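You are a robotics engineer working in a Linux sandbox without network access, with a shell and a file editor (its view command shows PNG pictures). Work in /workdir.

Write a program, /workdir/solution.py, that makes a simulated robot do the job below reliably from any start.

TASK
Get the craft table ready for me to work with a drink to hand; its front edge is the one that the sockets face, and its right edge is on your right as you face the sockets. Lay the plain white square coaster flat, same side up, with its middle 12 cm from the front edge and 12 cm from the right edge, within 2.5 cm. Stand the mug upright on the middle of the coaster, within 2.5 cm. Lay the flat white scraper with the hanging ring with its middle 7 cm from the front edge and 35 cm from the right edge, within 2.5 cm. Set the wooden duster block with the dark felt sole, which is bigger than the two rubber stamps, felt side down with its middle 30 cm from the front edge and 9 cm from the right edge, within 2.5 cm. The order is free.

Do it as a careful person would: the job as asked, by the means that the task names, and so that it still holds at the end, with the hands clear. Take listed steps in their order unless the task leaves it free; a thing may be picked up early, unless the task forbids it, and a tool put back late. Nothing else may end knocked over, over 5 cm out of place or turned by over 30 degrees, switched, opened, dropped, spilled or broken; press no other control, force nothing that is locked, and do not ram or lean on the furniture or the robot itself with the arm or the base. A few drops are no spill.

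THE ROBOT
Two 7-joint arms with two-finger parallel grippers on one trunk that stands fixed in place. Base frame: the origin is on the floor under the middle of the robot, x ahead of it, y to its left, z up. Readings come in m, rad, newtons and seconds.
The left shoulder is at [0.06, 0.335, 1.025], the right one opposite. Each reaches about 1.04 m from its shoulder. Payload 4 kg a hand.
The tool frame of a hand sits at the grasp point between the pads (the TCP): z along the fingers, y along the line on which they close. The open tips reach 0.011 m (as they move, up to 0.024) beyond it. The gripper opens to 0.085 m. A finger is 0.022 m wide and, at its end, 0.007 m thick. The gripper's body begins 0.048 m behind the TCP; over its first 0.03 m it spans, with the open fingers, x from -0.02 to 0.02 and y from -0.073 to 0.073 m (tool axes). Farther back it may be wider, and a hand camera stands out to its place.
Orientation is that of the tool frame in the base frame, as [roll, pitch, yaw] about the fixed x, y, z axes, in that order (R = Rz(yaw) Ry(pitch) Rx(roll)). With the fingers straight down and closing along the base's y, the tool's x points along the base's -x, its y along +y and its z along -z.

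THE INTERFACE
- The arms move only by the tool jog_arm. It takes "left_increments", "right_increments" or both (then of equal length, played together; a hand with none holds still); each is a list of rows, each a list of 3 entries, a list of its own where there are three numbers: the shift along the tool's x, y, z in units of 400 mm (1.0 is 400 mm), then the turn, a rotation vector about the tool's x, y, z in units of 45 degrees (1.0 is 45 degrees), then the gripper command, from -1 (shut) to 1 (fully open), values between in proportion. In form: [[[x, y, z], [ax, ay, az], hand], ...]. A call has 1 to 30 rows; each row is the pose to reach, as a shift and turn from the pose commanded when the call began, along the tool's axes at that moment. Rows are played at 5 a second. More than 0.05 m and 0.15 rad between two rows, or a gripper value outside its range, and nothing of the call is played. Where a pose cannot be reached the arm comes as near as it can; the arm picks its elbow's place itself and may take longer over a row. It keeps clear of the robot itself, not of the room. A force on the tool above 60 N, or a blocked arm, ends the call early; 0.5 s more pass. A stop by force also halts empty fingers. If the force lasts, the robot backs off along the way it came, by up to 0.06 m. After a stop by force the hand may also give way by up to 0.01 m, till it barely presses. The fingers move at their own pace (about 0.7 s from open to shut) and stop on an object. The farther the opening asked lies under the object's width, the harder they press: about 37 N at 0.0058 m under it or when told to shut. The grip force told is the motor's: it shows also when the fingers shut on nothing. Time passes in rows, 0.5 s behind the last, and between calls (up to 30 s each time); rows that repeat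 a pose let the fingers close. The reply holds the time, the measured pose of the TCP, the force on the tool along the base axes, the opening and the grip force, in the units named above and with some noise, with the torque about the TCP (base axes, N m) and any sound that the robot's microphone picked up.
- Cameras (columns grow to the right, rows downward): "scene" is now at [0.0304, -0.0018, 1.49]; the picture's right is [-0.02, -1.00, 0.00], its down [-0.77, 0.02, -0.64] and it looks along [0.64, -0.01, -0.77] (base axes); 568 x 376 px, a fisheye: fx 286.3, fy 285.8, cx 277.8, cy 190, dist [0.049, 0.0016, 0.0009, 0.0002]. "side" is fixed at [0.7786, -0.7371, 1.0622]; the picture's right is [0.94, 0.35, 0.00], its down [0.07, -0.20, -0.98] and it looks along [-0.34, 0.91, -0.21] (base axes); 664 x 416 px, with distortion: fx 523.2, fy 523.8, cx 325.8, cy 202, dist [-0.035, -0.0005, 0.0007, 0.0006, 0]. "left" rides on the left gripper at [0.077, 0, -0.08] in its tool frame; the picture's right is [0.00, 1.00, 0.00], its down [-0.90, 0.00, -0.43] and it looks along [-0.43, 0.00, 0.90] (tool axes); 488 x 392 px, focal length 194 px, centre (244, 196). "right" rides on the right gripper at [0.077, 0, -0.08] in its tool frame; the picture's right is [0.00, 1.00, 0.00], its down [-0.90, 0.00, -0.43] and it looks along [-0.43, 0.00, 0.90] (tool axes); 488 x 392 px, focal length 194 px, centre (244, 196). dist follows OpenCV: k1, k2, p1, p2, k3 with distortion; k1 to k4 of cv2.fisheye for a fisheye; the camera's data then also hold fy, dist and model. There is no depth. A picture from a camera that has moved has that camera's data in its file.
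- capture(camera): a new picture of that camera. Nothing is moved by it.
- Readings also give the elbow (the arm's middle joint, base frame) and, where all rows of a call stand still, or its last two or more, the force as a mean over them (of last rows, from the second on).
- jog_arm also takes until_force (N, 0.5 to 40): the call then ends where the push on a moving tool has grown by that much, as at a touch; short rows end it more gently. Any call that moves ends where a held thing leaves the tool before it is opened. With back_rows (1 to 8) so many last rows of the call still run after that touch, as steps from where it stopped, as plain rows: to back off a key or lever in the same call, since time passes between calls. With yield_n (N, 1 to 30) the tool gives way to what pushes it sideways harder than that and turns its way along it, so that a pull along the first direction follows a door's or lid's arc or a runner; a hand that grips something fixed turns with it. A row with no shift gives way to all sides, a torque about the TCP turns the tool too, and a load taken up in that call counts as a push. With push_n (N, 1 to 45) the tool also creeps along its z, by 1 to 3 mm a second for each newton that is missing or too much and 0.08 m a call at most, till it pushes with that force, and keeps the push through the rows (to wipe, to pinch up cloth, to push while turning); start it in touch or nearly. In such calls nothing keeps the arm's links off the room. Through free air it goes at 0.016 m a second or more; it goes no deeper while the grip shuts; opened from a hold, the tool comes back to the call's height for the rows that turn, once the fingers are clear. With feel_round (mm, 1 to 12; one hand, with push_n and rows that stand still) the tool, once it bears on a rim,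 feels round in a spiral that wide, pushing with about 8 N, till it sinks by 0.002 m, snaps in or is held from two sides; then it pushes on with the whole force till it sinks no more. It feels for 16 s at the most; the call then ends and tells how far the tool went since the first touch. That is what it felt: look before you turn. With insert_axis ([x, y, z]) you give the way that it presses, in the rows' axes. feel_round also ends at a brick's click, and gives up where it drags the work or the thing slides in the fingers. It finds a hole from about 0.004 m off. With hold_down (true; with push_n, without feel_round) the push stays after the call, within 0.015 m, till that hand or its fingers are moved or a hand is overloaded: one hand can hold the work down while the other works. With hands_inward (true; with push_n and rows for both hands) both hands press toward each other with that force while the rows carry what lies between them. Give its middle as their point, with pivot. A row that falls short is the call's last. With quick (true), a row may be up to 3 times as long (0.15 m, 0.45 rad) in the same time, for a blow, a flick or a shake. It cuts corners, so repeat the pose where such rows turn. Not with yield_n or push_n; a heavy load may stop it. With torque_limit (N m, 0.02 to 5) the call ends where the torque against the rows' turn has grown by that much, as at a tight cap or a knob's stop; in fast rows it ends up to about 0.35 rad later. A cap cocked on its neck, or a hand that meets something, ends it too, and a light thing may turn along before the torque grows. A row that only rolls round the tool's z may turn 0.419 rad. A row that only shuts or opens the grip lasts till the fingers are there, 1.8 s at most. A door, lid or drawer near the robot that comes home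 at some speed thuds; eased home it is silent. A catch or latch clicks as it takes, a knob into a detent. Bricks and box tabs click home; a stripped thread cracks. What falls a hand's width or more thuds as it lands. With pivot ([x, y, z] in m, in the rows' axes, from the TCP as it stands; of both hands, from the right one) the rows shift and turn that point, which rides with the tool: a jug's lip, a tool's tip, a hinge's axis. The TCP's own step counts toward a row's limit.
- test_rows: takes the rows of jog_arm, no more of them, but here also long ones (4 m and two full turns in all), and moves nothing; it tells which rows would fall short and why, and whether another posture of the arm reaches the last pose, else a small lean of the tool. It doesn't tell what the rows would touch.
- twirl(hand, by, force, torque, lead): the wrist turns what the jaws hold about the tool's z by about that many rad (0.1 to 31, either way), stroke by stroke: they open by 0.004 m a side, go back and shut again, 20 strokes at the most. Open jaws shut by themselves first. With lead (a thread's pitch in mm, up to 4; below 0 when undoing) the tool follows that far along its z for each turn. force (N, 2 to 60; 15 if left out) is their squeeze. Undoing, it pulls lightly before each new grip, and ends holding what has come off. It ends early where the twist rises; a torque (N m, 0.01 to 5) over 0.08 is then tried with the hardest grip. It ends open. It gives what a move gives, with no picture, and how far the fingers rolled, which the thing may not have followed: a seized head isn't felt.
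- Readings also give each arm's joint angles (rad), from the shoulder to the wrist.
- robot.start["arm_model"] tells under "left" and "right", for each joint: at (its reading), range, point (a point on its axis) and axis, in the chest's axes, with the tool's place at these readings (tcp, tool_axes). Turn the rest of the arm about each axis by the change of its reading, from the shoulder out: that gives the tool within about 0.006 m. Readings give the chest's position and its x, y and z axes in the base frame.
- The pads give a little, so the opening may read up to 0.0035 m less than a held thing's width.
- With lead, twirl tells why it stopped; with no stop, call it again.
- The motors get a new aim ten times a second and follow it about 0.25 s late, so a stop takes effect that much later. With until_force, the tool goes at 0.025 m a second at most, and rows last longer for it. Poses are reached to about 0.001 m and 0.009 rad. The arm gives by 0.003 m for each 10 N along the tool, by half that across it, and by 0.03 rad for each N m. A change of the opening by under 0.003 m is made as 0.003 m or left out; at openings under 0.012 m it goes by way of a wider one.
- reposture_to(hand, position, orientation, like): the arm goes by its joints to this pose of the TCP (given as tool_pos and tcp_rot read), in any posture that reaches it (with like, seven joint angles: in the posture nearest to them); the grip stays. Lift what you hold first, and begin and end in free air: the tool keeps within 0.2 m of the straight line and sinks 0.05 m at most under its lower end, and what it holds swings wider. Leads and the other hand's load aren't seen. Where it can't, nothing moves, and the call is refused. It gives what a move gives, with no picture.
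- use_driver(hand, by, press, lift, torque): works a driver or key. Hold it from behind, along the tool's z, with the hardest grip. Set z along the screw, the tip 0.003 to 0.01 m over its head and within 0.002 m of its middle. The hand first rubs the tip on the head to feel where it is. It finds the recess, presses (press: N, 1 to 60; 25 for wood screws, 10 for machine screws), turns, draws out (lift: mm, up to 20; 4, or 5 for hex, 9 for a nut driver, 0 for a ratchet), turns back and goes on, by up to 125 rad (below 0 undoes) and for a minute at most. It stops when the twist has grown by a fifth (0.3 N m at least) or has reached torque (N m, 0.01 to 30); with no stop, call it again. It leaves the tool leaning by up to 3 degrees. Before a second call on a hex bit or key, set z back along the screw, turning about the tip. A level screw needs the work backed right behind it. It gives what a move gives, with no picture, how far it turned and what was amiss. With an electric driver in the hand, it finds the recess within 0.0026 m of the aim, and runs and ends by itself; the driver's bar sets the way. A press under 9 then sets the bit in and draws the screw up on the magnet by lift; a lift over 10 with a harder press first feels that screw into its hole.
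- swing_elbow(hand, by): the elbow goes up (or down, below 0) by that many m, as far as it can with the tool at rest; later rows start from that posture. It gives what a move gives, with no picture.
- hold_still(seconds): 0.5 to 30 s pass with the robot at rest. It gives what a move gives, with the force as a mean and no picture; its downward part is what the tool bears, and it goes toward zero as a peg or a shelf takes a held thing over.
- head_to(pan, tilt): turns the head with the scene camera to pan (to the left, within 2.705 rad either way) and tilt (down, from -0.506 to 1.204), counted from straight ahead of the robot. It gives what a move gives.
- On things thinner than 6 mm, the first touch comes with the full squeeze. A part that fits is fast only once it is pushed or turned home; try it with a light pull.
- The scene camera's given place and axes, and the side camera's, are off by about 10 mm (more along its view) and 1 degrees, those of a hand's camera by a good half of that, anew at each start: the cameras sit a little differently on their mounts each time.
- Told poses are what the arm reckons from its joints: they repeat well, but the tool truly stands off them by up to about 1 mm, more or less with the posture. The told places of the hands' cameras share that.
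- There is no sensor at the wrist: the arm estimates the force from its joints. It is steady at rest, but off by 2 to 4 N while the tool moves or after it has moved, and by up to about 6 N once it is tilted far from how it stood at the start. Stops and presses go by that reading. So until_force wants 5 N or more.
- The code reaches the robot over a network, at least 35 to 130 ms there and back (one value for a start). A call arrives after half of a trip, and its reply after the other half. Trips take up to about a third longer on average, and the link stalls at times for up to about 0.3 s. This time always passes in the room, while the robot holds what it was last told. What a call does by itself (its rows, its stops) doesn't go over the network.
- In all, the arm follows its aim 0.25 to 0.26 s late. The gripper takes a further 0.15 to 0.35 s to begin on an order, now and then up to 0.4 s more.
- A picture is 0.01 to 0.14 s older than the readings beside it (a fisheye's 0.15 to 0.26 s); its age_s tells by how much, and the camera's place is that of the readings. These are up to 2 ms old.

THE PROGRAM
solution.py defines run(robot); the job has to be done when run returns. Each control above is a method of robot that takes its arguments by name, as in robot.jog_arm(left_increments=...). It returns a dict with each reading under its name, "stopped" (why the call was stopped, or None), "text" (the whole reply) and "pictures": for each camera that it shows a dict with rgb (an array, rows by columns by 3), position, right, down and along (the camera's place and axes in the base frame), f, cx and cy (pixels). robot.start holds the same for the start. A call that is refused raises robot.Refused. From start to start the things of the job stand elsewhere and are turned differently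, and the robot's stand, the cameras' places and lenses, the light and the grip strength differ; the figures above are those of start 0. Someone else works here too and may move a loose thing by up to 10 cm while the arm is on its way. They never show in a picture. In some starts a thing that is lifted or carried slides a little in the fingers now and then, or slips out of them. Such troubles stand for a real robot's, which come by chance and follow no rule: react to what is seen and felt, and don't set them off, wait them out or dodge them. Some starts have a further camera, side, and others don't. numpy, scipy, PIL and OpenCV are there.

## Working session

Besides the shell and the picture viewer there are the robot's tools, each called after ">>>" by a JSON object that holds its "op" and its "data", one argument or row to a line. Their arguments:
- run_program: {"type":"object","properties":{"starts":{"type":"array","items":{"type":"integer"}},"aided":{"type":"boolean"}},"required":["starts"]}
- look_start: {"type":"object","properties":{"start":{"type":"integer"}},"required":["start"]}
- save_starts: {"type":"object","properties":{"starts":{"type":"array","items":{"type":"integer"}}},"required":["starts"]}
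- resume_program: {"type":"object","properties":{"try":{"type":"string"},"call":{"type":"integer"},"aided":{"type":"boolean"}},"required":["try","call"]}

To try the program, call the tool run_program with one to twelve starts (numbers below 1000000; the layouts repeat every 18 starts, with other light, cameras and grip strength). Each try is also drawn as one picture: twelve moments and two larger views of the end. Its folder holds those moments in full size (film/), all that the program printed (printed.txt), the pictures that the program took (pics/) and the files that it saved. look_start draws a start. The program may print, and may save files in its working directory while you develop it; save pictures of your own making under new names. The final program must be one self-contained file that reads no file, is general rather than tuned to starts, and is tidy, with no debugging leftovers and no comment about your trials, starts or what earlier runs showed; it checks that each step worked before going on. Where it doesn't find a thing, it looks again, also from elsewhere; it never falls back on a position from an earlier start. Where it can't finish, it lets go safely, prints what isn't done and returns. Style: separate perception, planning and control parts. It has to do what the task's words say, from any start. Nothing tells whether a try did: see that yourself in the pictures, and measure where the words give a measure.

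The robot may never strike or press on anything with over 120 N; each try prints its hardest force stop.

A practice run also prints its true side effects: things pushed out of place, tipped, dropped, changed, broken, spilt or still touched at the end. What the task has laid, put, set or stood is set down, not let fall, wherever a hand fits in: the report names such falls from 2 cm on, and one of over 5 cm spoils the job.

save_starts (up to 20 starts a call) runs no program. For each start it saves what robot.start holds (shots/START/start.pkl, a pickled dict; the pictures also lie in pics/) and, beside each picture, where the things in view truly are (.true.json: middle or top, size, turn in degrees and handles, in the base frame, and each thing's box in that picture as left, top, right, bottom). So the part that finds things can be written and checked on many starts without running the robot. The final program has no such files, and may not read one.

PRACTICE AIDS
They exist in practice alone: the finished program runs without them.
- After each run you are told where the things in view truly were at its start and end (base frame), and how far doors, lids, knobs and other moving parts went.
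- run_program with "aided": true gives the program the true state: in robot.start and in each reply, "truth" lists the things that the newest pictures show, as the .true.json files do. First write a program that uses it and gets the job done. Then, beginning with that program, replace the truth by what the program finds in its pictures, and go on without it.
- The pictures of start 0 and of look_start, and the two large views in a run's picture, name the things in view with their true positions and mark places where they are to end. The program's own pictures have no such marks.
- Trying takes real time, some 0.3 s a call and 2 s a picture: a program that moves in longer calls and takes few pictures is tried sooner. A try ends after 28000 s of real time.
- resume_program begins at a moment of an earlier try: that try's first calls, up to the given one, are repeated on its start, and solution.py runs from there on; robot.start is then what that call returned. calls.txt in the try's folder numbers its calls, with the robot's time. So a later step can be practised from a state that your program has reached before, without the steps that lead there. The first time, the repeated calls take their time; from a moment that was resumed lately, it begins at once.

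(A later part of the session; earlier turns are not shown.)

View /workdir/dev/m1.png

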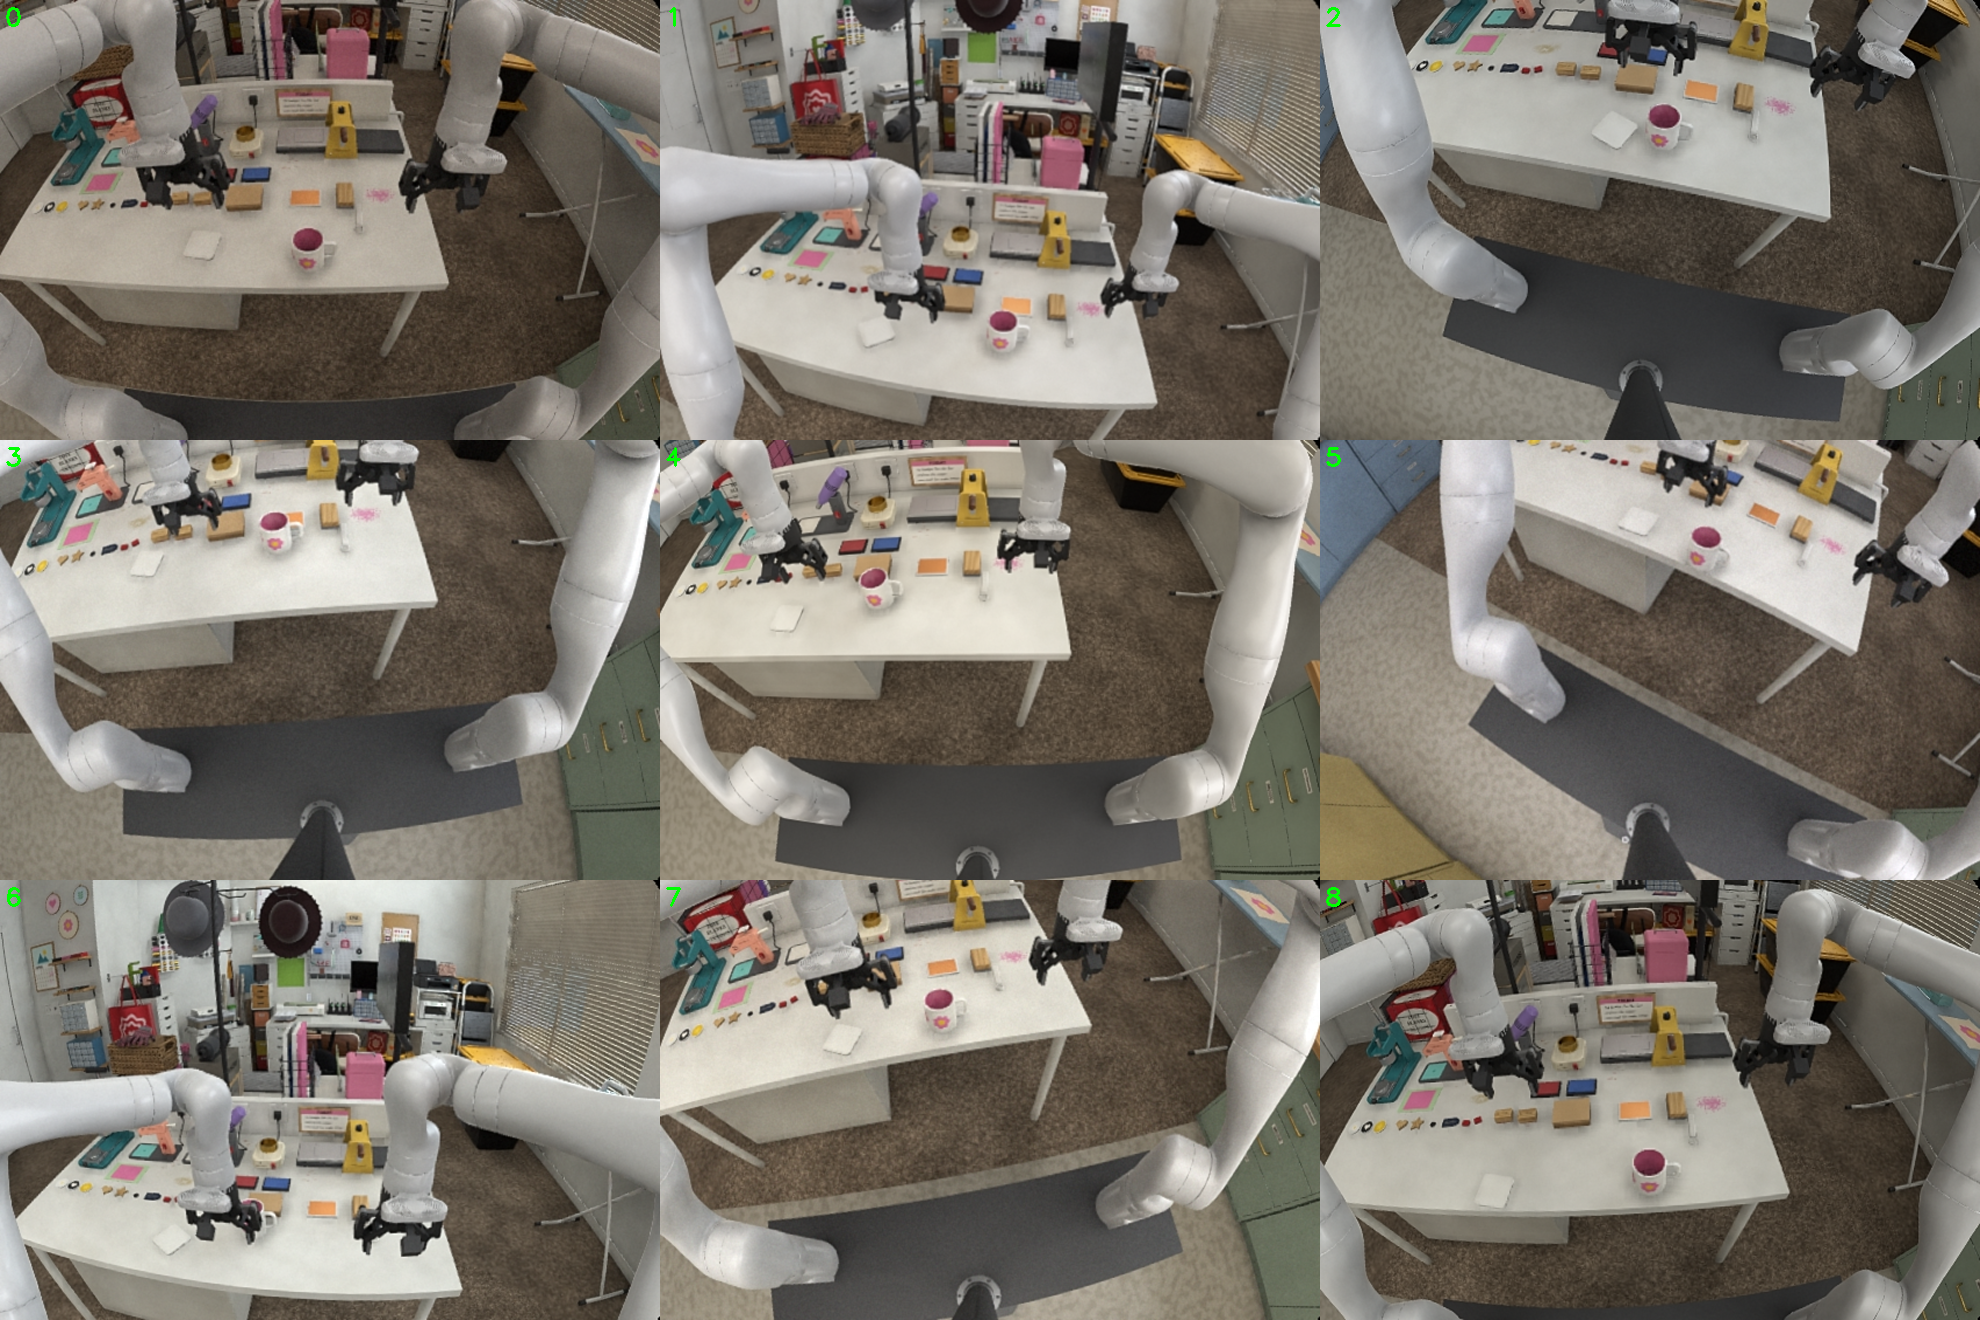

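View /workdir/dev/m2.png

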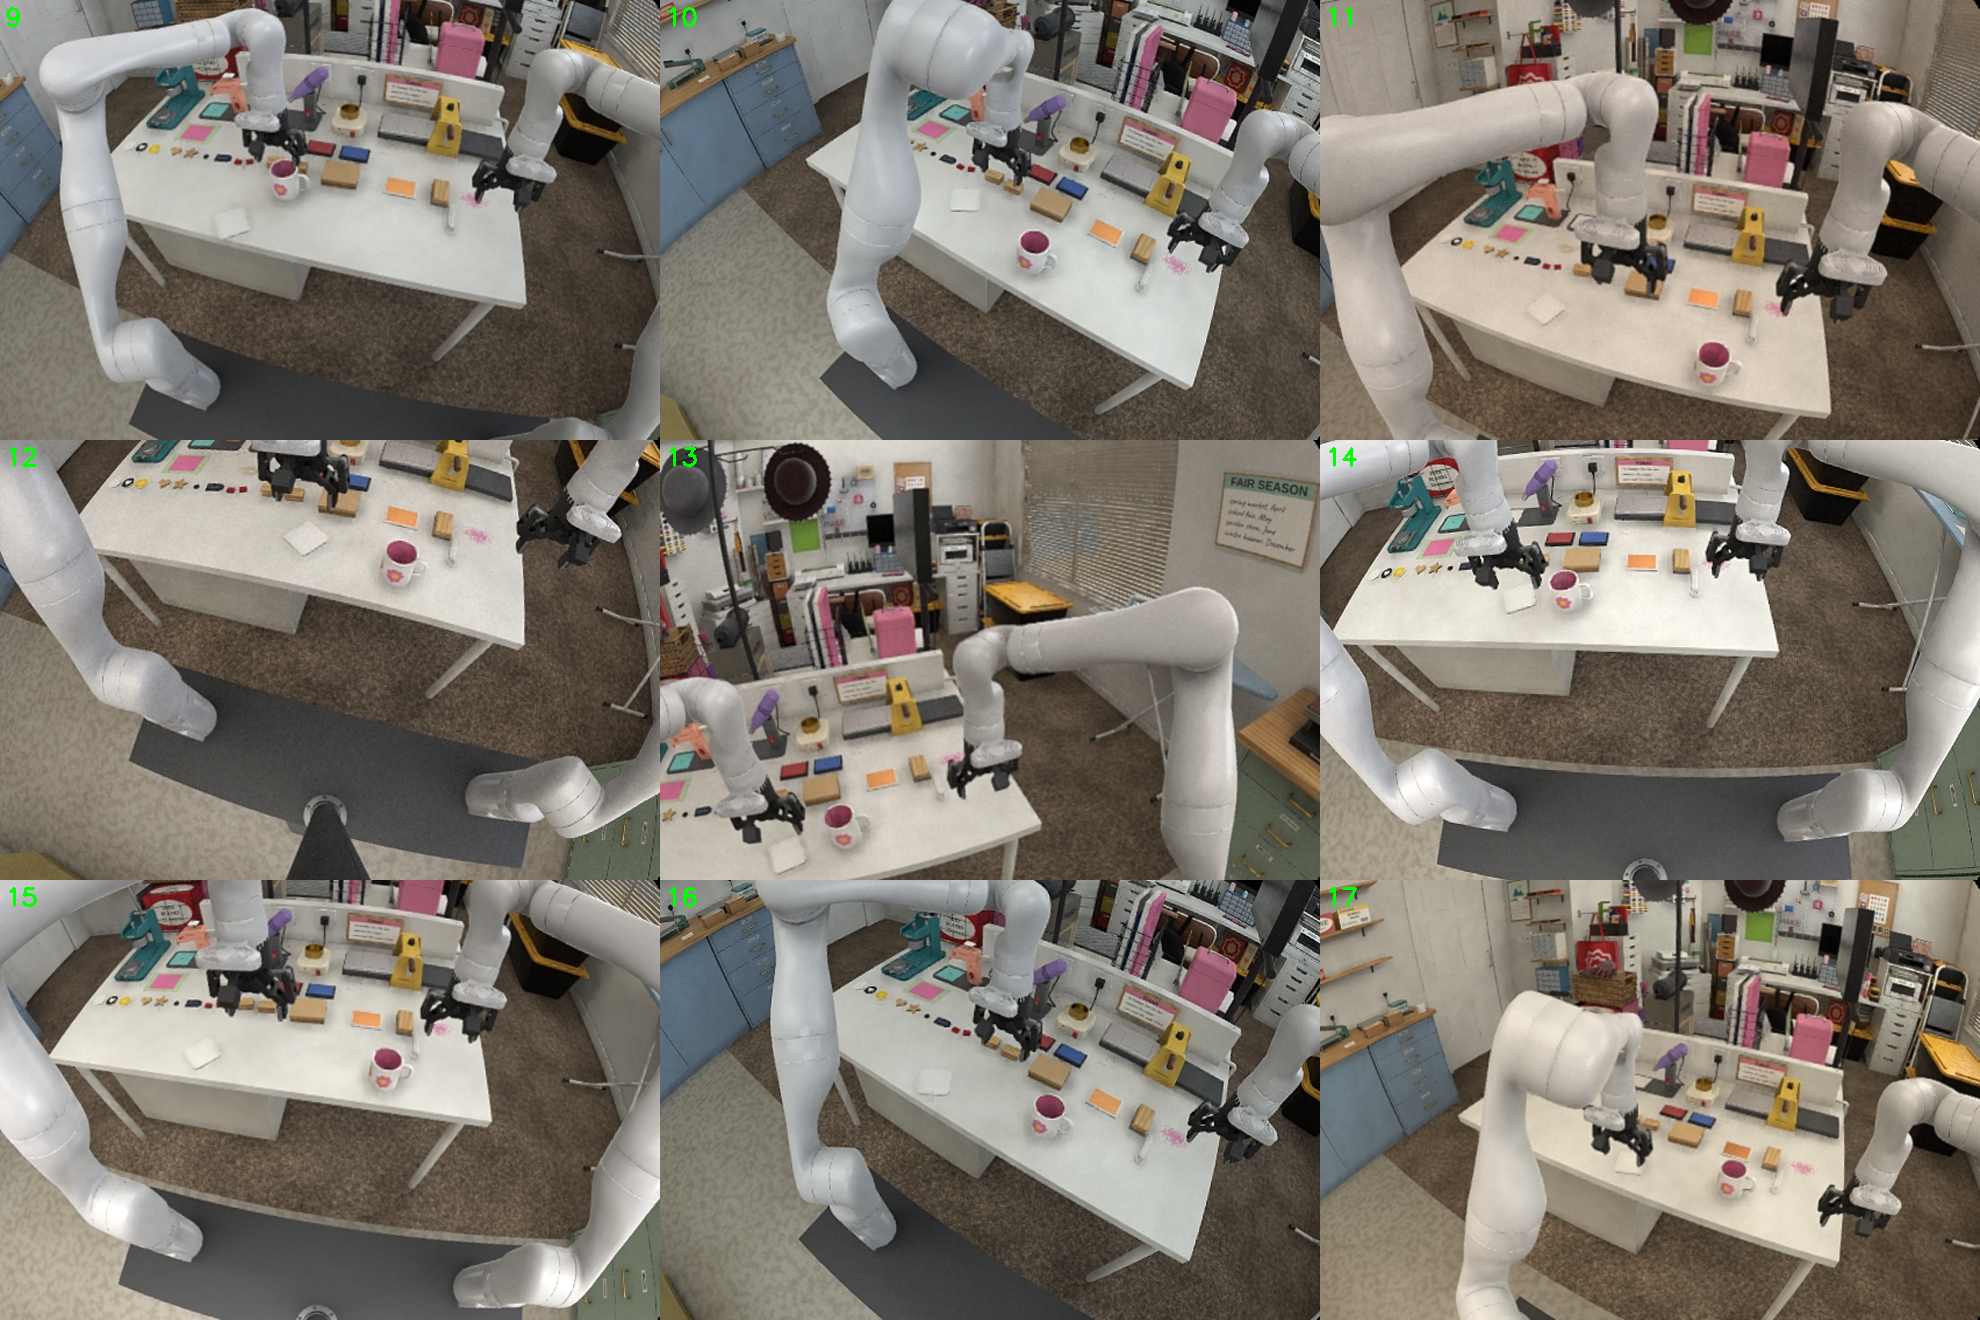

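```bash
cd /workdir; cat > dev/base.py <<'E'
import numpy as np, cv2, pickle
from scipy.spatial.transform import Rotation as Rot
def pose(r,h): return np.array(r[h+'_tool_pos']), Rot.from_euler('xyz',r[h+'_tcp_rot']).as_matrix()
def aim(head,tilt):
    c,s=np.cos(head),np.sin(head); f=np.array([c,s,0]); up=np.array([0,0,1.])
    z=f*np.sin(tilt)-up*np.cos(tilt); x=f*np.cos(tilt)+up*np.sin(tilt)
    return np.column_stack([x,np.cross(z,x),z])
class A:
    def __init__(s,robot,h):
        s.robot=robot; s.h=h; s.p,s.R=pose(robot.start,h); s.g=1.; s.r=robot.start
    def go(s,p=None,R=None,g=None,step=0.04,hold=0,**kw):
        p=s.p if p is None else np.array(p,float); R=s.R if R is None else R
        if g is not None: s.g=g
        d=s.R.T@(p-s.p); w=Rot.from_matrix(s.R.T@R).as_rotvec()
        n=int(max(1,np.ceil(np.linalg.norm(d)/step),np.ceil(np.linalg.norm(w)/0.13)))
        rows=[[list(d*k/n/0.4),list(w*k/n/(np.pi/4)),s.g] for k in range(1,n+1)]
        rows+=[rows[-1]]*hold
        r=s.robot.jog_arm(**{s.h+'_increments':rows},**kw); s.r=r
        mp,mR=pose(r,s.h)
        print(s.h,'t',r['time'],'err',np.round((mp-p)*1000,1),np.round(Rot.from_matrix(mR@R.T).as_rotvec(),4),'F',r[s.h+'_wrist_force'],'w',r[s.h+'_gripper_width'],r[s.h+'_grip_force'],'q',r[s.h+'_joint angles'],r['stopped'],list(r['pictures']))
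        if r['stopped']: s.p,s.R=mp,mR; print(r['text'])
        else: s.p,s.R=p,R
        return r
    def rep(s,p,R,like=None):
        kw={} if like is None else dict(like=like)
        r=s.robot.reposture_to(hand=s.h,position=list(map(float,p)),orientation=list(Rot.from_matrix(R).as_euler('xyz')),**kw); s.r=r
        mp,mR=pose(r,s.h)
        print(s.h,'rep t',r['time'],'err',np.round((mp-p)*1000,1),np.round(Rot.from_matrix(mR@R.T).as_rotvec(),4),'q',r[s.h+'_joint angles'],r[s.h+'_elbow'],r['stopped'])
        s.p,s.R=np.array(p,float),R
        return r
E
cat dev/base.py > solution.py; cat >> solution.py <<'E'
def run(robot):
    L,R=A(robot,'left'),A(robot,'right')
    T=np.radians(25.5)
    def cap(c):
        r=robot.capture(camera=c); print('cap',c,r['time'],list(r['pictures'])); return r
    r=R.rep([0.55,-0.15,1.0],aim(0,T)); print(r['text'])
    r=cap('right'); print(r['text']); print(r.keys())
    L.rep([0.55,0.3,1.0],aim(0,T)); cap('left')
    R.go([0.66,-0.11,0.86]); cap('right')
    L.go([0.56,0.335,0.83]); cap('left')
    cap('side');cap('scene')
    R.go([0.6,-0.05,0.95]); R.go([0.5,0.025,0.90]); cap('right');cap('side')
    print(robot.test_rows(right_increments=[[[0.5,0,1.0],[0,0,0],1]]))
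    # drag test
    L.go([0.585,0.335,0.79],g=0.2,hold=4)
    L.go([0.585,0.335,0.745],step=0.004,until_force=5); cap('left'); cap('side')
    r=robot.hold_still(seconds=0.5); print(r['text'])
    r=L.go(L.p+[0,0.15,0],step=0.01,push_n=6); print(r['text']); cap('left'); cap('side')
    print(r.get('truth'))
    L.go(L.p+[0,0,0.08]); r=cap('left');print(r.get('truth'))
E
```

```text
(no output)
```

>>> {"op": "run_program", "data": {
  "starts": [0],
  "aided": true
}}

```text
start 0: the program crashed; ended at 9 s after 2 calls; force stops 0; side effects: none; picture: runs/002_start0/film.png
truly, at the start (base frame, m): blank coaster middle [0.585, 0.335, 0.744], turned -8.0 degrees; craft table top top [0.87, 0.41, 0.74], turned -90.0 degrees; printed mug middle [0.533, 0.007, 0.787], turned -90.0 degrees; scraper middle [0.681, -0.122, 0.744], turned -93.0 degrees; felt duster block middle [0.765, -0.085, 0.756], turned -1.0 degrees
truly, at the end (base frame, m): blank coaster middle [0.585, 0.335, 0.744], turned -8.0 degrees; craft table top top [0.87, 0.41, 0.74], turned -90.0 degrees; printed mug middle [0.533, 0.007, 0.787], turned -90.0 degrees; scraper middle [0.681, -0.122, 0.744], turned -93.0 degrees; felt duster block middle [0.765, -0.085, 0.756], turned -1.0 degrees; embossing folder with copper foil middle [0.765, 0.04, 0.744], turned -90.0 degrees; embossing press crank middle [0.928, -0.085, 0.863], turned to 0.0 degrees (shut 0.0, open 1130.0)
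truly, parts that move: embossing press crank turns from 0 (shut) to 1130 (open) degrees: 0 at the start, 0 to 0 on the way, 0 at the end
right rep t 8.5 err [ 0.5 -0.3 -0.1] [0.0032 0.0021 0.0015] q [1.023, 0.344, 0.752, 1.785, -0.138, 0.681, -0.262] [0.1421, -0.2091, 1.4199] None
time: 8.5
left_tool_pos: [0.408, 0.212, 1.1044]
left_tcp_rot: [-3.141, 0.0, 3.14]
left_wrist_force: [0.6, 0.8, 0.5]
left_ft_torque: [-0.07, 0.15, -0.05]
left_gripper_width: 0.0852
left_grip_force: 0.0
left_joint angles: [-0.066, 0.155, -0.464, 1.518, 0.07, 1.482, 2.744]
left_elbow: [0.1219, 0.3401, 1.441]
right_tool_pos: [0.5505, -0.1503, 0.9999]
right_tcp_rot: [-3.138, -0.443, 0.0]
right_wrist_force: [2.2, -0.5, 1.1]
right_ft_torque: [-0.1, 0.34, -0.08]
right_gripper_width: 0.0852
right_grip_force: 0.2
right_joint angles: [1.023, 0.344, 0.752, 1.785, -0.138, 0.681, -0.262]
right_elbow: [0.1421, -0.2091, 1.4199]
chest position: [-0.0, -0.0001, 1.0247]
chest axes: [[1.0, 0.0, 0.0], [0.0, 1.0, 0.0], [0.0, 0.0, 1.0]]
head pan, tilt: [-0.021, 0.876]
Traceback (most recent call last):
  File "solution.py", line 37, in run
    r=cap('right'); print(r['text']); print(r.keys())
  File "solution.py", line 35, in cap
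    r=robot.capture(camera=c); print('cap',c,r['time'],list(r['pictures'])); return r
                                             ~^^^^^^^^
KeyError: 'time'
```

>>> {"op": "run_program", "data": {
  "starts": [0],
  "aided": true
}}

```text
start 0: the program ran to its end; ended at 37 s after 25 calls; force stops 0; side effects: none; picture: runs/003_start0/film.png
truly, at the start (base frame, m): blank coaster middle [0.585, 0.335, 0.744], turned -8.0 degrees; craft table top top [0.87, 0.41, 0.74], turned -90.0 degrees; printed mug middle [0.533, 0.007, 0.787], turned -90.0 degrees; scraper middle [0.681, -0.122, 0.744], turned -93.0 degrees; felt duster block middle [0.765, -0.085, 0.756], turned -1.0 degrees
truly, at the end (base frame, m): blank coaster middle [0.579, 0.522, 0.744], turned -7.0 degrees; craft table top top [0.87, 0.41, 0.74], turned -90.0 degrees; printed mug middle [0.533, 0.007, 0.787], turned -90.0 degrees; scraper middle [0.681, -0.122, 0.744], turned -93.0 degrees; felt duster block middle [0.765, -0.085, 0.756], turned -1.0 degrees; rubber stamp middle [0.765, 0.45, 0.754], turned -83.0 degrees; sealing wax block middle [0.76, 0.545, 0.746], turned -65.0 degrees; sealing wax block middle [0.75, 0.585, 0.746], turned -90.0 degrees; rubber stamp middle [0.76, 0.37, 0.754], turned -84.0 degrees; powdered gift tag middle [0.76, 0.649, 0.743], turned -85.0 degrees; backing disc middle [0.755, 0.72, 0.742], turned -90.0 degrees; embossing folder with copper foil middle [0.765, 0.04, 0.744], turned -90.0 degrees; kraft gift box middle [0.76, 0.23, 0.755], turned -87.0 degrees; open red ink pad middle [0.88, 0.33, 0.747], turned -90.0 degrees; wooden star topper middle [0.761, 0.787, 0.744], turned -70.0 degrees; open blue ink pad middle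 [0.88, 0.21, 0.747], turned -90.0 degrees
truly, parts that move: embossing press crank turns from 0 (shut) to 1130 (open) degrees: 0 at the start, 0 to 0 on the way, 0 at the end; embossing press bed slides from 0 (shut) to 235 (open) mm: 0 at the start, 0 to 0 on the way, 0 at the end; sealing wax pot power switch turns from -12 (shut) to 12 (open) degrees: -12 at the start, -12 to -12 on the way, -12 at the end; embossing heat tool power switch turns from -12 (shut) to 12 (open) degrees: -12 at the start, -12 to -12 on the way, -12 at the end
 1.2  0.8 -5.8] [0. 0. 0.] F [1.0, 1.1, 0.8] w 0.0511 0.1 q [-0.67, 0.637, -0.429, 1.89, 0.393, 0.258, 0.01] None []
cap left ['stopped', 'text', 'taken', 'truth', 'pictures'] ['left']
[{'name': 'blank coaster', 'centre': [0.579, 0.522, 0.744], 'size': [0.095, 0.095, 0.008], 'yaw': -7.0, 'tilt': 0, 'foot_top_z': [0.74, 0.748]}, {'name': 'craft table top', 'top': [0.87, 0.41, 0.74], 'size': [1.46, 0.8], 'yaw': -90.0}, {'name': 'printed mug', 'centre': [0.533, 0.007, 0.787], 'size': [0.119, 0.082, 0.095], 'yaw': -90.0, 'tilt': 0, 'foot_top_z': [0.74, 0.835], 'handles': [[0.533, -0.045, 0.794]]}, {'name': 'scraper', 'centre': [0.681, -0.122, 0.744], 'size': [0.032, 0.008, 0.117], 'yaw': -93.0, 'tilt': 90, 'foot_top_z': [0.74, 0.748]}, {'name': 'felt duster block', 'centre': [0.765, -0.085, 0.756], 'size': [0.09, 0.055, 0.032], 'yaw': -1.0, 'tilt': 0, 'foot_top_z': [0.74, 0.772]}, {'name': 'rubber stamp', 'centre': [0.765, 0.45, 0.754], 'size': [0.058, 0.036, 0.028], 'yaw': -83.0, 'tilt': 0, 'foot_top_z': [0.74, 0.768]}, {'name': 'sealing wax block', 'centre': [0.76, 0.545, 0.746], 'size': [0.026, 0.02, 0.012], 'yaw': -65.0, 'tilt': 0, 'foot_top_z': [0.74, 0.752]}, {'name': 'sealing wax block', 'centre': [0.75, 0.585, 0.746], 'size':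 [0.026, 0.02, 0.012], 'yaw': -90.0, 'tilt': 0, 'foot_top_z': [0.74, 0.752]}, {'name': 'rubber stamp', 'centre': [0.76, 0.37, 0.754], 'size': [0.058, 0.036, 0.028], 'yaw': -84.0, 'tilt': 0, 'foot_top_z': [0.74, 0.768]}, {'name': 'powdered gift tag', 'centre': [0.76, 0.649, 0.743], 'size': [0.062, 0.034, 0.006], 'yaw': -85.0, 'tilt': 0, 'foot_top_z': [0.74, 0.746]}, {'name': 'backing disc', 'centre': [0.755, 0.72, 0.742], 'size': [0.022, 0.022, 0.005], 'yaw': -90.0, 'tilt': 0, 'foot_top_z': [0.74, 0.745]}, {'name': 'embossing folder with copper foil', 'centre': [0.765, 0.04, 0.744], 'size': [0.1, 0.075, 0.008], 'yaw': -90.0, 'tilt': 0, 'foot_top_z': [0.74, 0.748]}, {'name': 'kraft gift box', 'centre': [0.76, 0.23, 0.755], 'size': [0.11, 0.085, 0.03], 'yaw': -87.0, 'tilt': 0, 'foot_top_z': [0.74, 0.77]}, {'name': 'open red ink pad', 'centre': [0.88, 0.33, 0.747], 'size': [0.1, 0.07, 0.014], 'yaw': -90.0, 'tilt': 0, 'foot_top_z': [0.74, 0.754]}, {'name': 'wooden star topper', 'centre': [0.761, 0.787, 0.744], 'size': [0.054, 0.057, 0.008], 'yaw': -70.0, 'tilt': 0, 'foot_top_z': [0.74, 0.748]}, {'name': 'open blue ink pad', 'centre': [0.88, 0.21, 0.747], 'size': [0.1, 0.07, 0.014], 'yaw': -90.0, 'tilt': 0, 'foot_top_z': [0.74, 0.754]}]
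```

```bash
cd /workdir; cut -c1-260 runs/003_start0/printed.txt | grep -v -E "^(right_|chest|head)" | head -90; ls runs/003_start0/pics runs/003_start0
```

```text
right rep t 9.5 err [ 0.   0.3 -0.3] [ 0.0014  0.0001 -0.0013] q [0.508, 0.293, 0.058, 1.768, 0.272, 0.696, -0.635] [0.1691, -0.2751, 1.4269] None
cap right ['stopped', 'text', 'taken', 'truth', 'pictures'] ['right']
taken
dict_keys(['stopped', 'text', 'taken', 'truth', 'pictures'])
left rep t 18.8 err [-0.4 -0.2 -0.1] [0.0014 0.0041 0.0007] q [-0.058, 0.213, -0.169, 1.881, 0.138, 0.613, -0.195] [0.148, 0.341, 1.4359] None
cap left ['stopped', 'text', 'taken', 'truth', 'pictures'] ['left']
right t 21.2 err [ 0.1 -0.4  0.4] [ 0.0014  0.0001 -0.0013] F [1.6, -0.9, -0.8] w 0.0852 0.1 q [0.489, 0.714, 0.084, 1.56, 0.279, 0.48, -0.66] None []
cap right ['stopped', 'text', 'taken', 'truth', 'pictures'] ['right']
left t 22.9 err [-0.6 -0.3 -0.6] [0.0005 0.0031 0.0003] F [1.0, 2.0, 0.9] w 0.0852 0.1 q [-0.044, 0.543, -0.038, 2.101, 0.23, 0.058, -0.211] None []
cap left ['stopped', 'text', 'taken', 'truth', 'pictures'] ['left']
cap side ['stopped', 'text', 'taken', 'truth', 'pictures'] ['side']
cap scene ['stopped', 'text', 'taken', 'truth', 'pictures'] ['scene']
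right t 25.3 err [-0.2 -0.1 -0.1] [ 0.0014  0.0001 -0.0013] F [1.3, -2.0, 1.0] w 0.0852 0.0 q [0.672, 0.548, 0.113, 1.538, 0.281, 0.703, -0.77] None []
right t 26.7 err [-0.1  0.  -0.6] [-0.0005  0.0001 -0.0023] F [-0.2, -1.2, 0.4] w 0.0852 0.0 q [1.0, 0.571, 0.216, 1.698, 0.374, 0.609, -1.115] None []
cap right ['stopped', 'text', 'taken', 'truth', 'pictures'] ['right']
cap side ['stopped', 'text', 'taken', 'truth', 'pictures'] ['side']
{'stopped': None, 'text': 'right hand would fall short: row 1 (row 1: joint 4 at its end (1 is at the shoulder); short by 0.027 m and 0.0 rad; no clear posture reaches the last pose from here; it does with the tool turned by [0.332, -0.367, 0.157] rad about th
left t 28.8 err [-0.3 -0.1 -0.4] [0.0014 0.0031 0.0007] F [0.1, 1.9, 1.9] w 0.0511 0.1 q [-0.017, 0.668, -0.003, 2.042, 0.227, -0.01, -0.213] None []
left t 30.8 err [ 0.6 -0.1 26.6] [0.0032 0.0031 0.0015] F [-0.5, 1.5, 1.7] w 0.0511 0.6 q [0.0, 0.714, 0.017, 2.044, 0.22, -0.059, -0.213] stopped in row 7 (left hand): the force on the tool changed by as much as was asked; the commanded pose now lies on the r
time: 30.8
left_tool_pos: [0.5856, 0.3349, 0.7716]
left_tcp_rot: [-3.138, -0.442, 0.0]
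left_wrist_force: [-0.5, 1.5, 1.7]
left_ft_torque: [-0.47, 0.16, -0.23]
left_gripper_width: 0.0511
left_grip_force: 0.6
left_joint angles: [0.0, 0.714, 0.017, 2.044, 0.22, -0.059, -0.213]
left_elbow: [0.336, 0.336, 1.3431]
left joints allow a turn about the tool's z of: [4.538, -4.712]
stopped in row 7 (left hand): the force on the tool changed by as much as was asked; the commanded pose now lies on the row's line, as far along as the tool got
cap left ['stopped', 'text', 'taken', 'truth', 'pictures'] ['left']
cap side ['stopped', 'text', 'taken', 'truth', 'pictures'] ['side']
time: 32.1
left_tool_pos: [0.5856, 0.3349, 0.7716]
left_tcp_rot: [-3.14, -0.442, 0.0]
left_wrist_force: [-0.6, 1.5, 1.8]
left_mean force: [-0.6, 1.49, 1.84]
left_ft_torque: [-0.46, 0.15, -0.23]
left_gripper_width: 0.0511
left_grip_force: 0.1
left_joint angles: [-0.003, 0.714, 0.016, 2.044, 0.222, -0.059, -0.211]
left_elbow: [0.335, 0.336, 1.3431]
left t 35.9 err [ 2.3  1.3 -3.6] [ 0.0027 -0.001  -0.0007] F [0.0, 0.8, 6.4] w 0.0528 1.2 q [-0.552, 0.78, -0.257, 1.932, 0.431, 0.035, -0.023] None []
time: 35.9
left_tool_pos: [0.5879, 0.4862, 0.768]
left_tcp_rot: [-3.135, -0.443, -0.002]
left_wrist_force: [0.0, 0.8, 6.4]
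left_ft_torque: [-0.12, 0.24, -0.19]
left_gripper_width: 0.0528
left_grip_force: 1.2
left_joint angles: [-0.552, 0.78, -0.257, 1.932, 0.431, 0.035, -0.023]
left_elbow: [0.308, 0.489, 1.3249]
left joints allow a turn about the tool's z of: [4.014, -4.887]
cap left ['stopped', 'text', 'taken', 'truth', 'pictures'] ['left']
cap side ['stopped', 'text', 'taken', 'truth', 'pictures'] ['side']
[{'name': 'blank coaster', 'centre': [0.579, 0.522, 0.744], 'size': [0.095, 0.095, 0.008], 'yaw': -7.0, 'tilt': 0, 'foot_top_z': [0.74, 0.748]}, {'name': 'craft table top', 'top': [0.87, 0.41, 0.74], 'size': [1.46, 0.8], 'yaw': -90.0}, {'name': 'printed mug', 
left t 37.0 err [ 1.2  0.8 -5.8] [0. 0. 0.] F [1.0, 1.1, 0.8] w 0.0511 0.1 q [-0.67, 0.637, -0.429, 1.89, 0.393, 0.258, 0.01] None []
cap left ['stopped', 'text', 'taken', 'truth', 'pictures'] ['left']
[{'name': 'blank coaster', 'centre': [0.579, 0.522, 0.744], 'size': [0.095, 0.095, 0.008], 'yaw': -7.0, 'tilt': 0, 'foot_top_z': [0.74, 0.748]}, {'name': 'craft table top', 'top': [0.87, 0.41, 0.74], 'size': [1.46, 0.8], 'yaw': -90.0}, {'name': 'printed mug', 
runs/003_start0:
calls.txt
film
film.png
pics
printed.txt
solution.py

runs/003_start0/pics:
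000_left.json
000_left.png
000_right.json
000_right.png
000_scene.json
000_scene.png
000_side.json
000_side.png
003_right.json
003_right.png
006_left.json
006_left.png
008_right.json
008_right.png
010_left.json
010_left.png
011_side.json
011_side.png
012_scene.json
012_scene.png
015_right.json
015_right.png
016_side.json
016_side.png
021_left.json
021_left.png
022_side.json
022_side.png
026_left.json
026_left.png
027_side.json
027_side.png
029_left.json
029_left.png
```

```bash
cd /workdir; cat > dev/tile.py <<'E'
import sys,cv2,numpy as np
out=sys.argv[1]; cols=int(sys.argv[2]); sc=float(sys.argv[3]); ims=[]
for f in sys.argv[4:]:
    im=cv2.imread(f); im=cv2.resize(im,(int(488*sc),int(488*sc*im.shape[0]/im.shape[1])),interpolation=cv2.INTER_CUBIC)
    cv2.putText(im,f.split('/')[-1][:-4],(4,14),0,0.5,(0,255,0),1); ims.append(im)
H=max(i.shape[0] for i in ims)
ims=[cv2.copyMakeBorder(i,0,H-i.shape[0],0,0,0) for i in ims]
while len(ims)%cols: ims.append(np.zeros_like(ims[0]))
cv2.imwrite(out,np.vstack([np.hstack(ims[k:k+cols]) for k in range(0,len(ims),cols)]))
E
cd runs/003_start0/pics; python3 ../../../dev/tile.py ../../../dev/t.png 3 1.3 003_right.png 006_left.png 008_right.png 010_left.png 015_right.png 021_left.png 026_left.png 029_left.png 027_side.png
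```

```text
(no output)
```

View /workdir/dev/t.png

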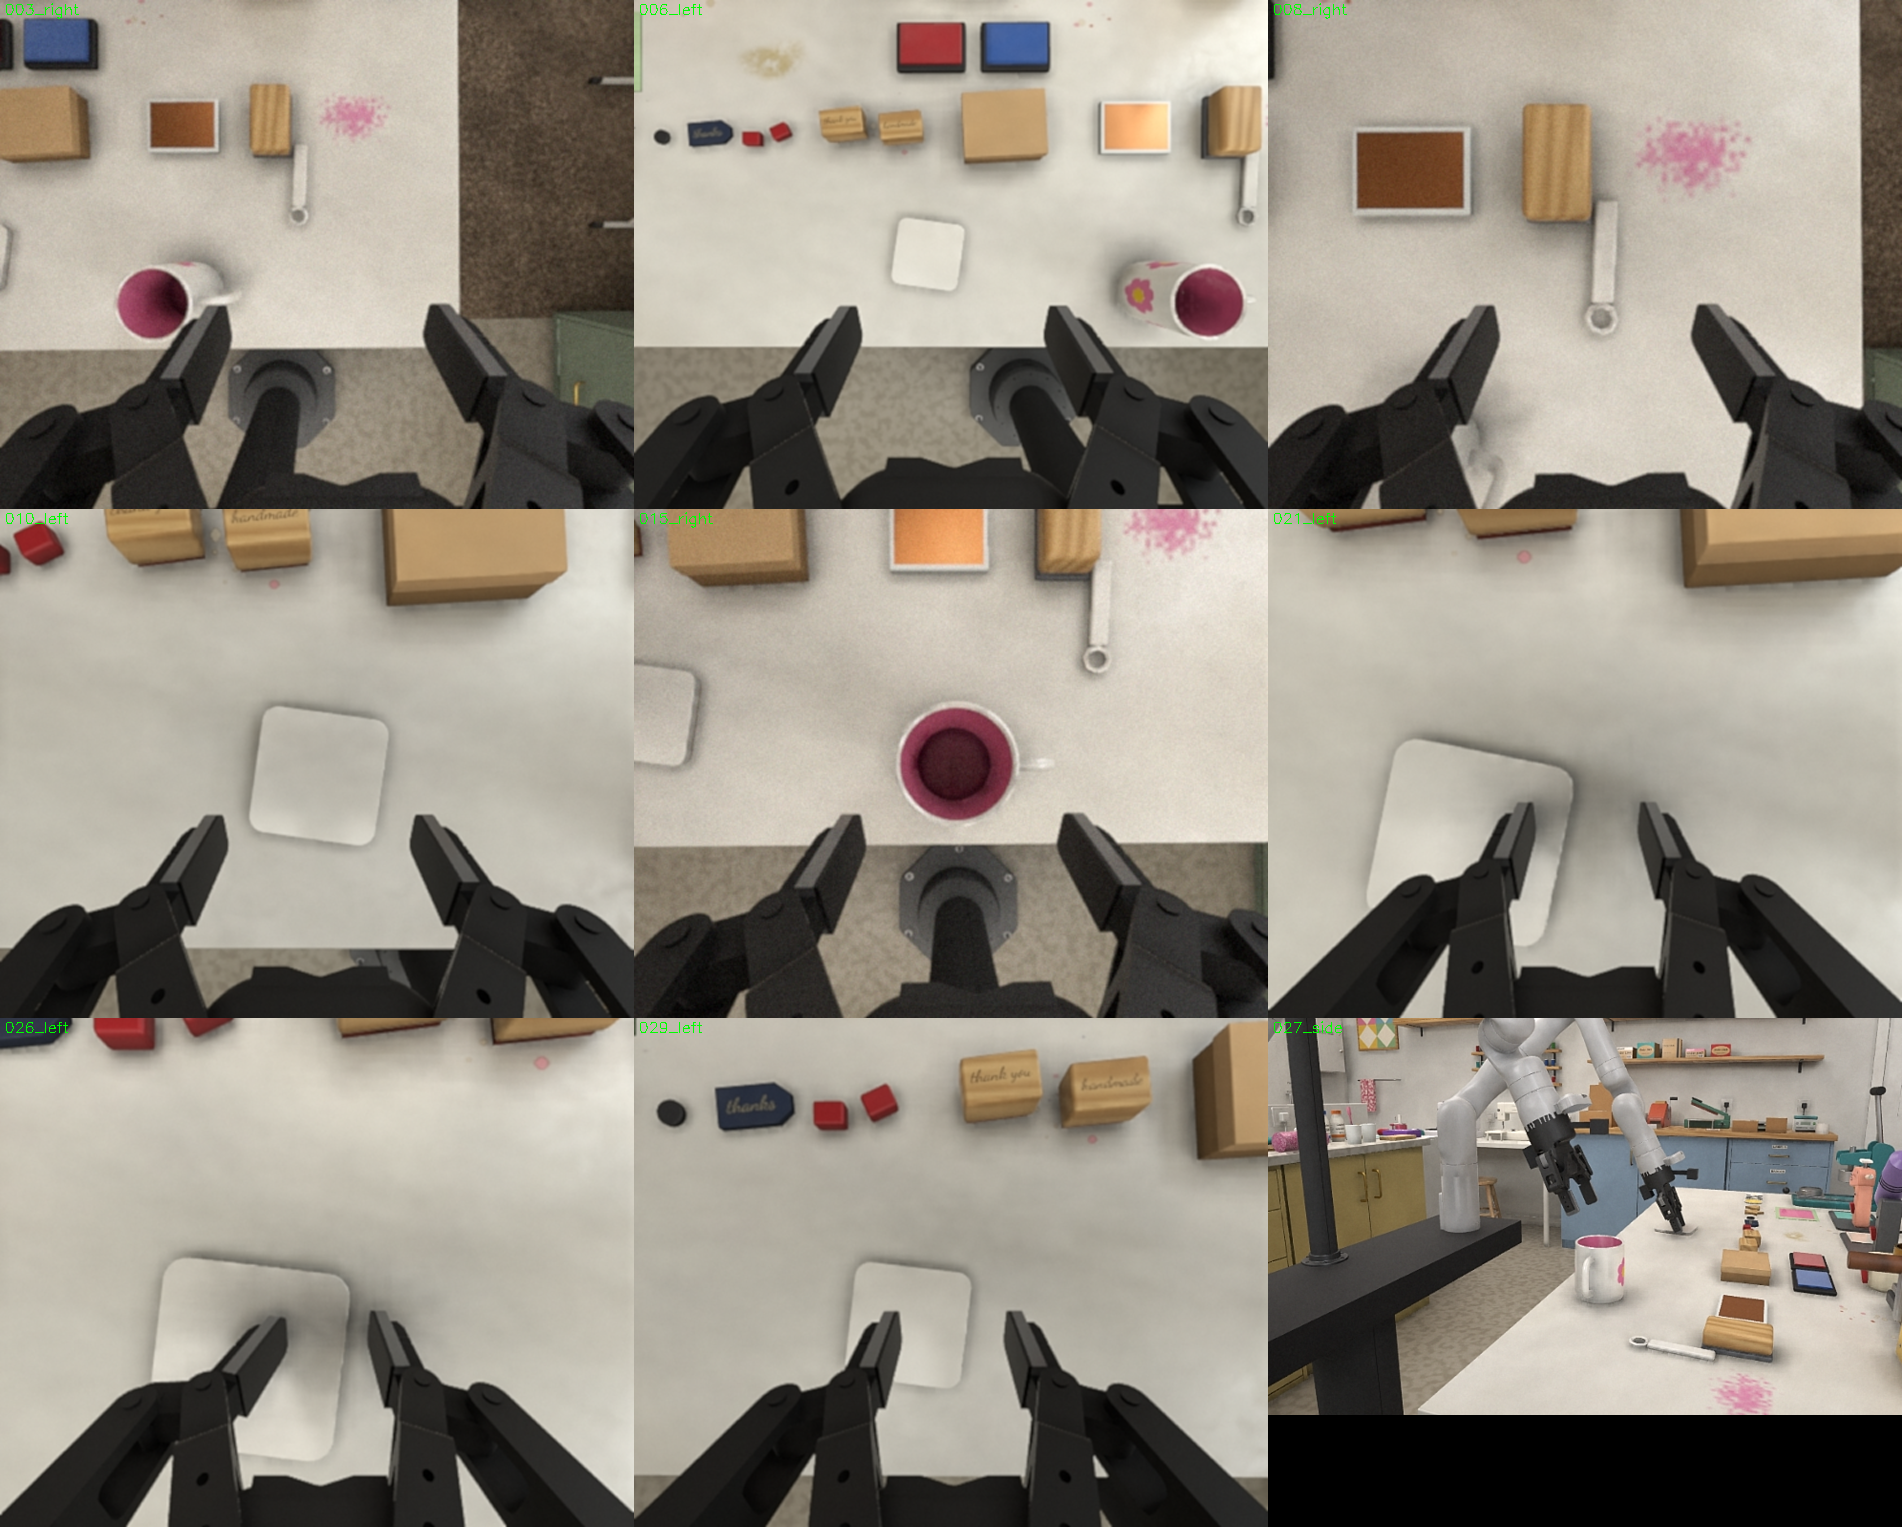

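```bash
cd /workdir; cat dev/base.py > solution.py; cat >> solution.py <<'E'
def run(robot):
    L,R=A(robot,'left'),A(robot,'right')
    D=np.radians; T={}
    def cap(c):
        r=robot.capture(camera=c)
        for t in r['truth']:
            if t['name'] in('blank coaster','printed mug','scraper','felt duster block'): T[t['name']]=t
        print('  cap',c,[(t['name'][:6],t['centre'],t['yaw'],t['tilt']) for t in r['truth'] if t['name'] in T]); return r
    def sync(a): a.p=pose(a.r,a.h)[0]
    G=lambda w:w/0.085*2-1
    R.rep([0.55,-0.2,1.0],aim(0,D(25)),like=[0,0.4,-0.5,1.7,0,0.7,0]);cap('right')
    L.rep([0.5,0.5,1.0],aim(0,D(25)),like=[0,0.4,0,1.7,0,0.7,0]); cap('left')
    X0,Y0,Z=0.6,-0.25,0.74
    # duster
    O=aim(D(-1),D(48)); c=np.array([0.915,0.015,0.772]); c[0]-=0.006
    R.go(c+[-0.06,0,0.10],O); cap('right'); R.go(c+[-0.02,0,0.045]); cap('right')
    c=np.array(T['felt duster block']['centre'])+[-0.006,0,0.016]
    R.go(c+[0,0,0.035]);R.go(c,step=0.005,until_force=8); cap('right')
    R.go(g=-1); R.go(c+[0,0,0.018],step=0.006); cap('right'); cap('side')
    R.go([X0+0.3-0.006,Y0+0.09,c[2]+0.018],step=0.02); cap('right')
    R.go(R.p-[0,0,0.03],step=0.003,until_force=6); R.go(g=1); sync(R); R.go(R.p+[-0.05,0,0.1]); cap('right')
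    # scraper
    O=aim(D(-3),D(35)); c=np.array(T['scraper']['centre'])+[-0.01,0,0.02]
    R.go(c+[-0.03,0,0.08],O,g=G(0.045)); cap('right');R.go(c+[0,0,0.025]); cap('right')
    c=np.array(T['scraper']['centre'])+[-0.01,0,0.02]; R.go(c+[0,0,0.025])
    R.go(c-[0,0,0.01],step=0.003,until_force=5); R.go(R.p+[0,0,0.004]); cap('right'); R.go(g=-1);cap('right')
    R.go(R.p+[0,0,0.02],step=0.006);cap('side');cap('right'); R.go(R.p+[-0.02,0.0,0],step=0.02)
    R.go(R.p-[0,0,0.03],step=0.003,until_force=5); R.go(g=G(0.045)); sync(R); R.go(R.p+[-0.05,0,0.13],g=None); cap('right')
    R.go([0.5,-0.45,1.0],aim(0,D(25)),g=1)
    # mug
    for tilt,dst in((20,[0.07,0.05,0]),(35,[0.0,0.01,0])):
        m=np.array(T['printed mug']['centre']); a=D(T['printed mug']['yaw']); m[:2]-=0.0185*np.array([np.cos(a),np.sin(a)])
        O=aim(D(-15),D(tilt)); c=m-O[:,1]*0.037; c[2]=0.835-0.008; c-=0.008*O[:,2]*[1,1,0]
        L.go(c+[0,0,0.10],O,g=G(0.035)); cap('left');L.go(c+[0,0,0.045]); cap('left')
        m=np.array(T['printed mug']['centre']); a=D(T['printed mug']['yaw']); m[:2]-=0.0185*np.array([np.cos(a),np.sin(a)])
        c=m-O[:,1]*0.037; c[2]=0.835-0.008; c-=0.008*O[:,2]*[1,1,0]; L.go(c+[0,0,0.045])
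        L.go(c,step=0.005,until_force=8);cap('left'); L.go(g=-1); cap('left'); L.go(c+[0,0,0.018],step=0.006); cap('left'); cap('side')
        L.go(L.p+dst,step=0.02); cap('left')
        L.go(L.p-[0,0,0.03],step=0.003,until_force=7); cap('left'); L.go(g=G(0.035)); sync(L); L.go(L.p+[0,0,0.1]); cap('left')
    # drag
    O=aim(0,D(25)); c=np.array(T['blank coaster']['centre'])+[-0.002,0,0.03]
    L.go(c+[0,0,0.15],O,g=1); cap('left'); L.go(c+[0,0,0.02],g=-1); cap('left')
    c=np.array(T['blank coaster']['centre'])+[-0.002,0,0.03]; L.go(c+[0,0,0.02])
    L.go(c-[0,0,0.01],step=0.003,until_force=5); cap('left')
    ax=list(L.R.T@[0,0,-1.])
    try: L.go([X0+0.08,0.25,L.p[2]],aim(D(-10),D(25)),step=0.015,push_n=9,insert_axis=ax)
    except robot.Refused as e:
        print('REF',e); L.go([X0+0.08,0.25,L.p[2]],aim(D(-10),D(25)),step=0.015,push_n=9)
    cap('left'); cap('side'); print(L.r['text'].split('\n')[-2:])
    L.go([X0+0.08,-0.0,L.p[2]],aim(D(-25),D(25)),step=0.015,push_n=9); cap('left');print(L.r['text'].split('\n')[-2:])
    L.go([X0+0.12,-0.13,L.p[2]],aim(D(-35),D(25)),step=0.015,push_n=9); cap('left')
    sync(L); L.go(L.p+[0,0,0.1]); cap('left')
E
sed -i 's/; print(r\[.text.\])$//' solution.py; sed -i "s/,'q',r\[s.h+'_joint angles'\],r\['stopped'\],list(r\['pictures'\]))/,'p',mp,(r['stopped'] or '')[:70])/" solution.py
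```

```text
(no output)
```

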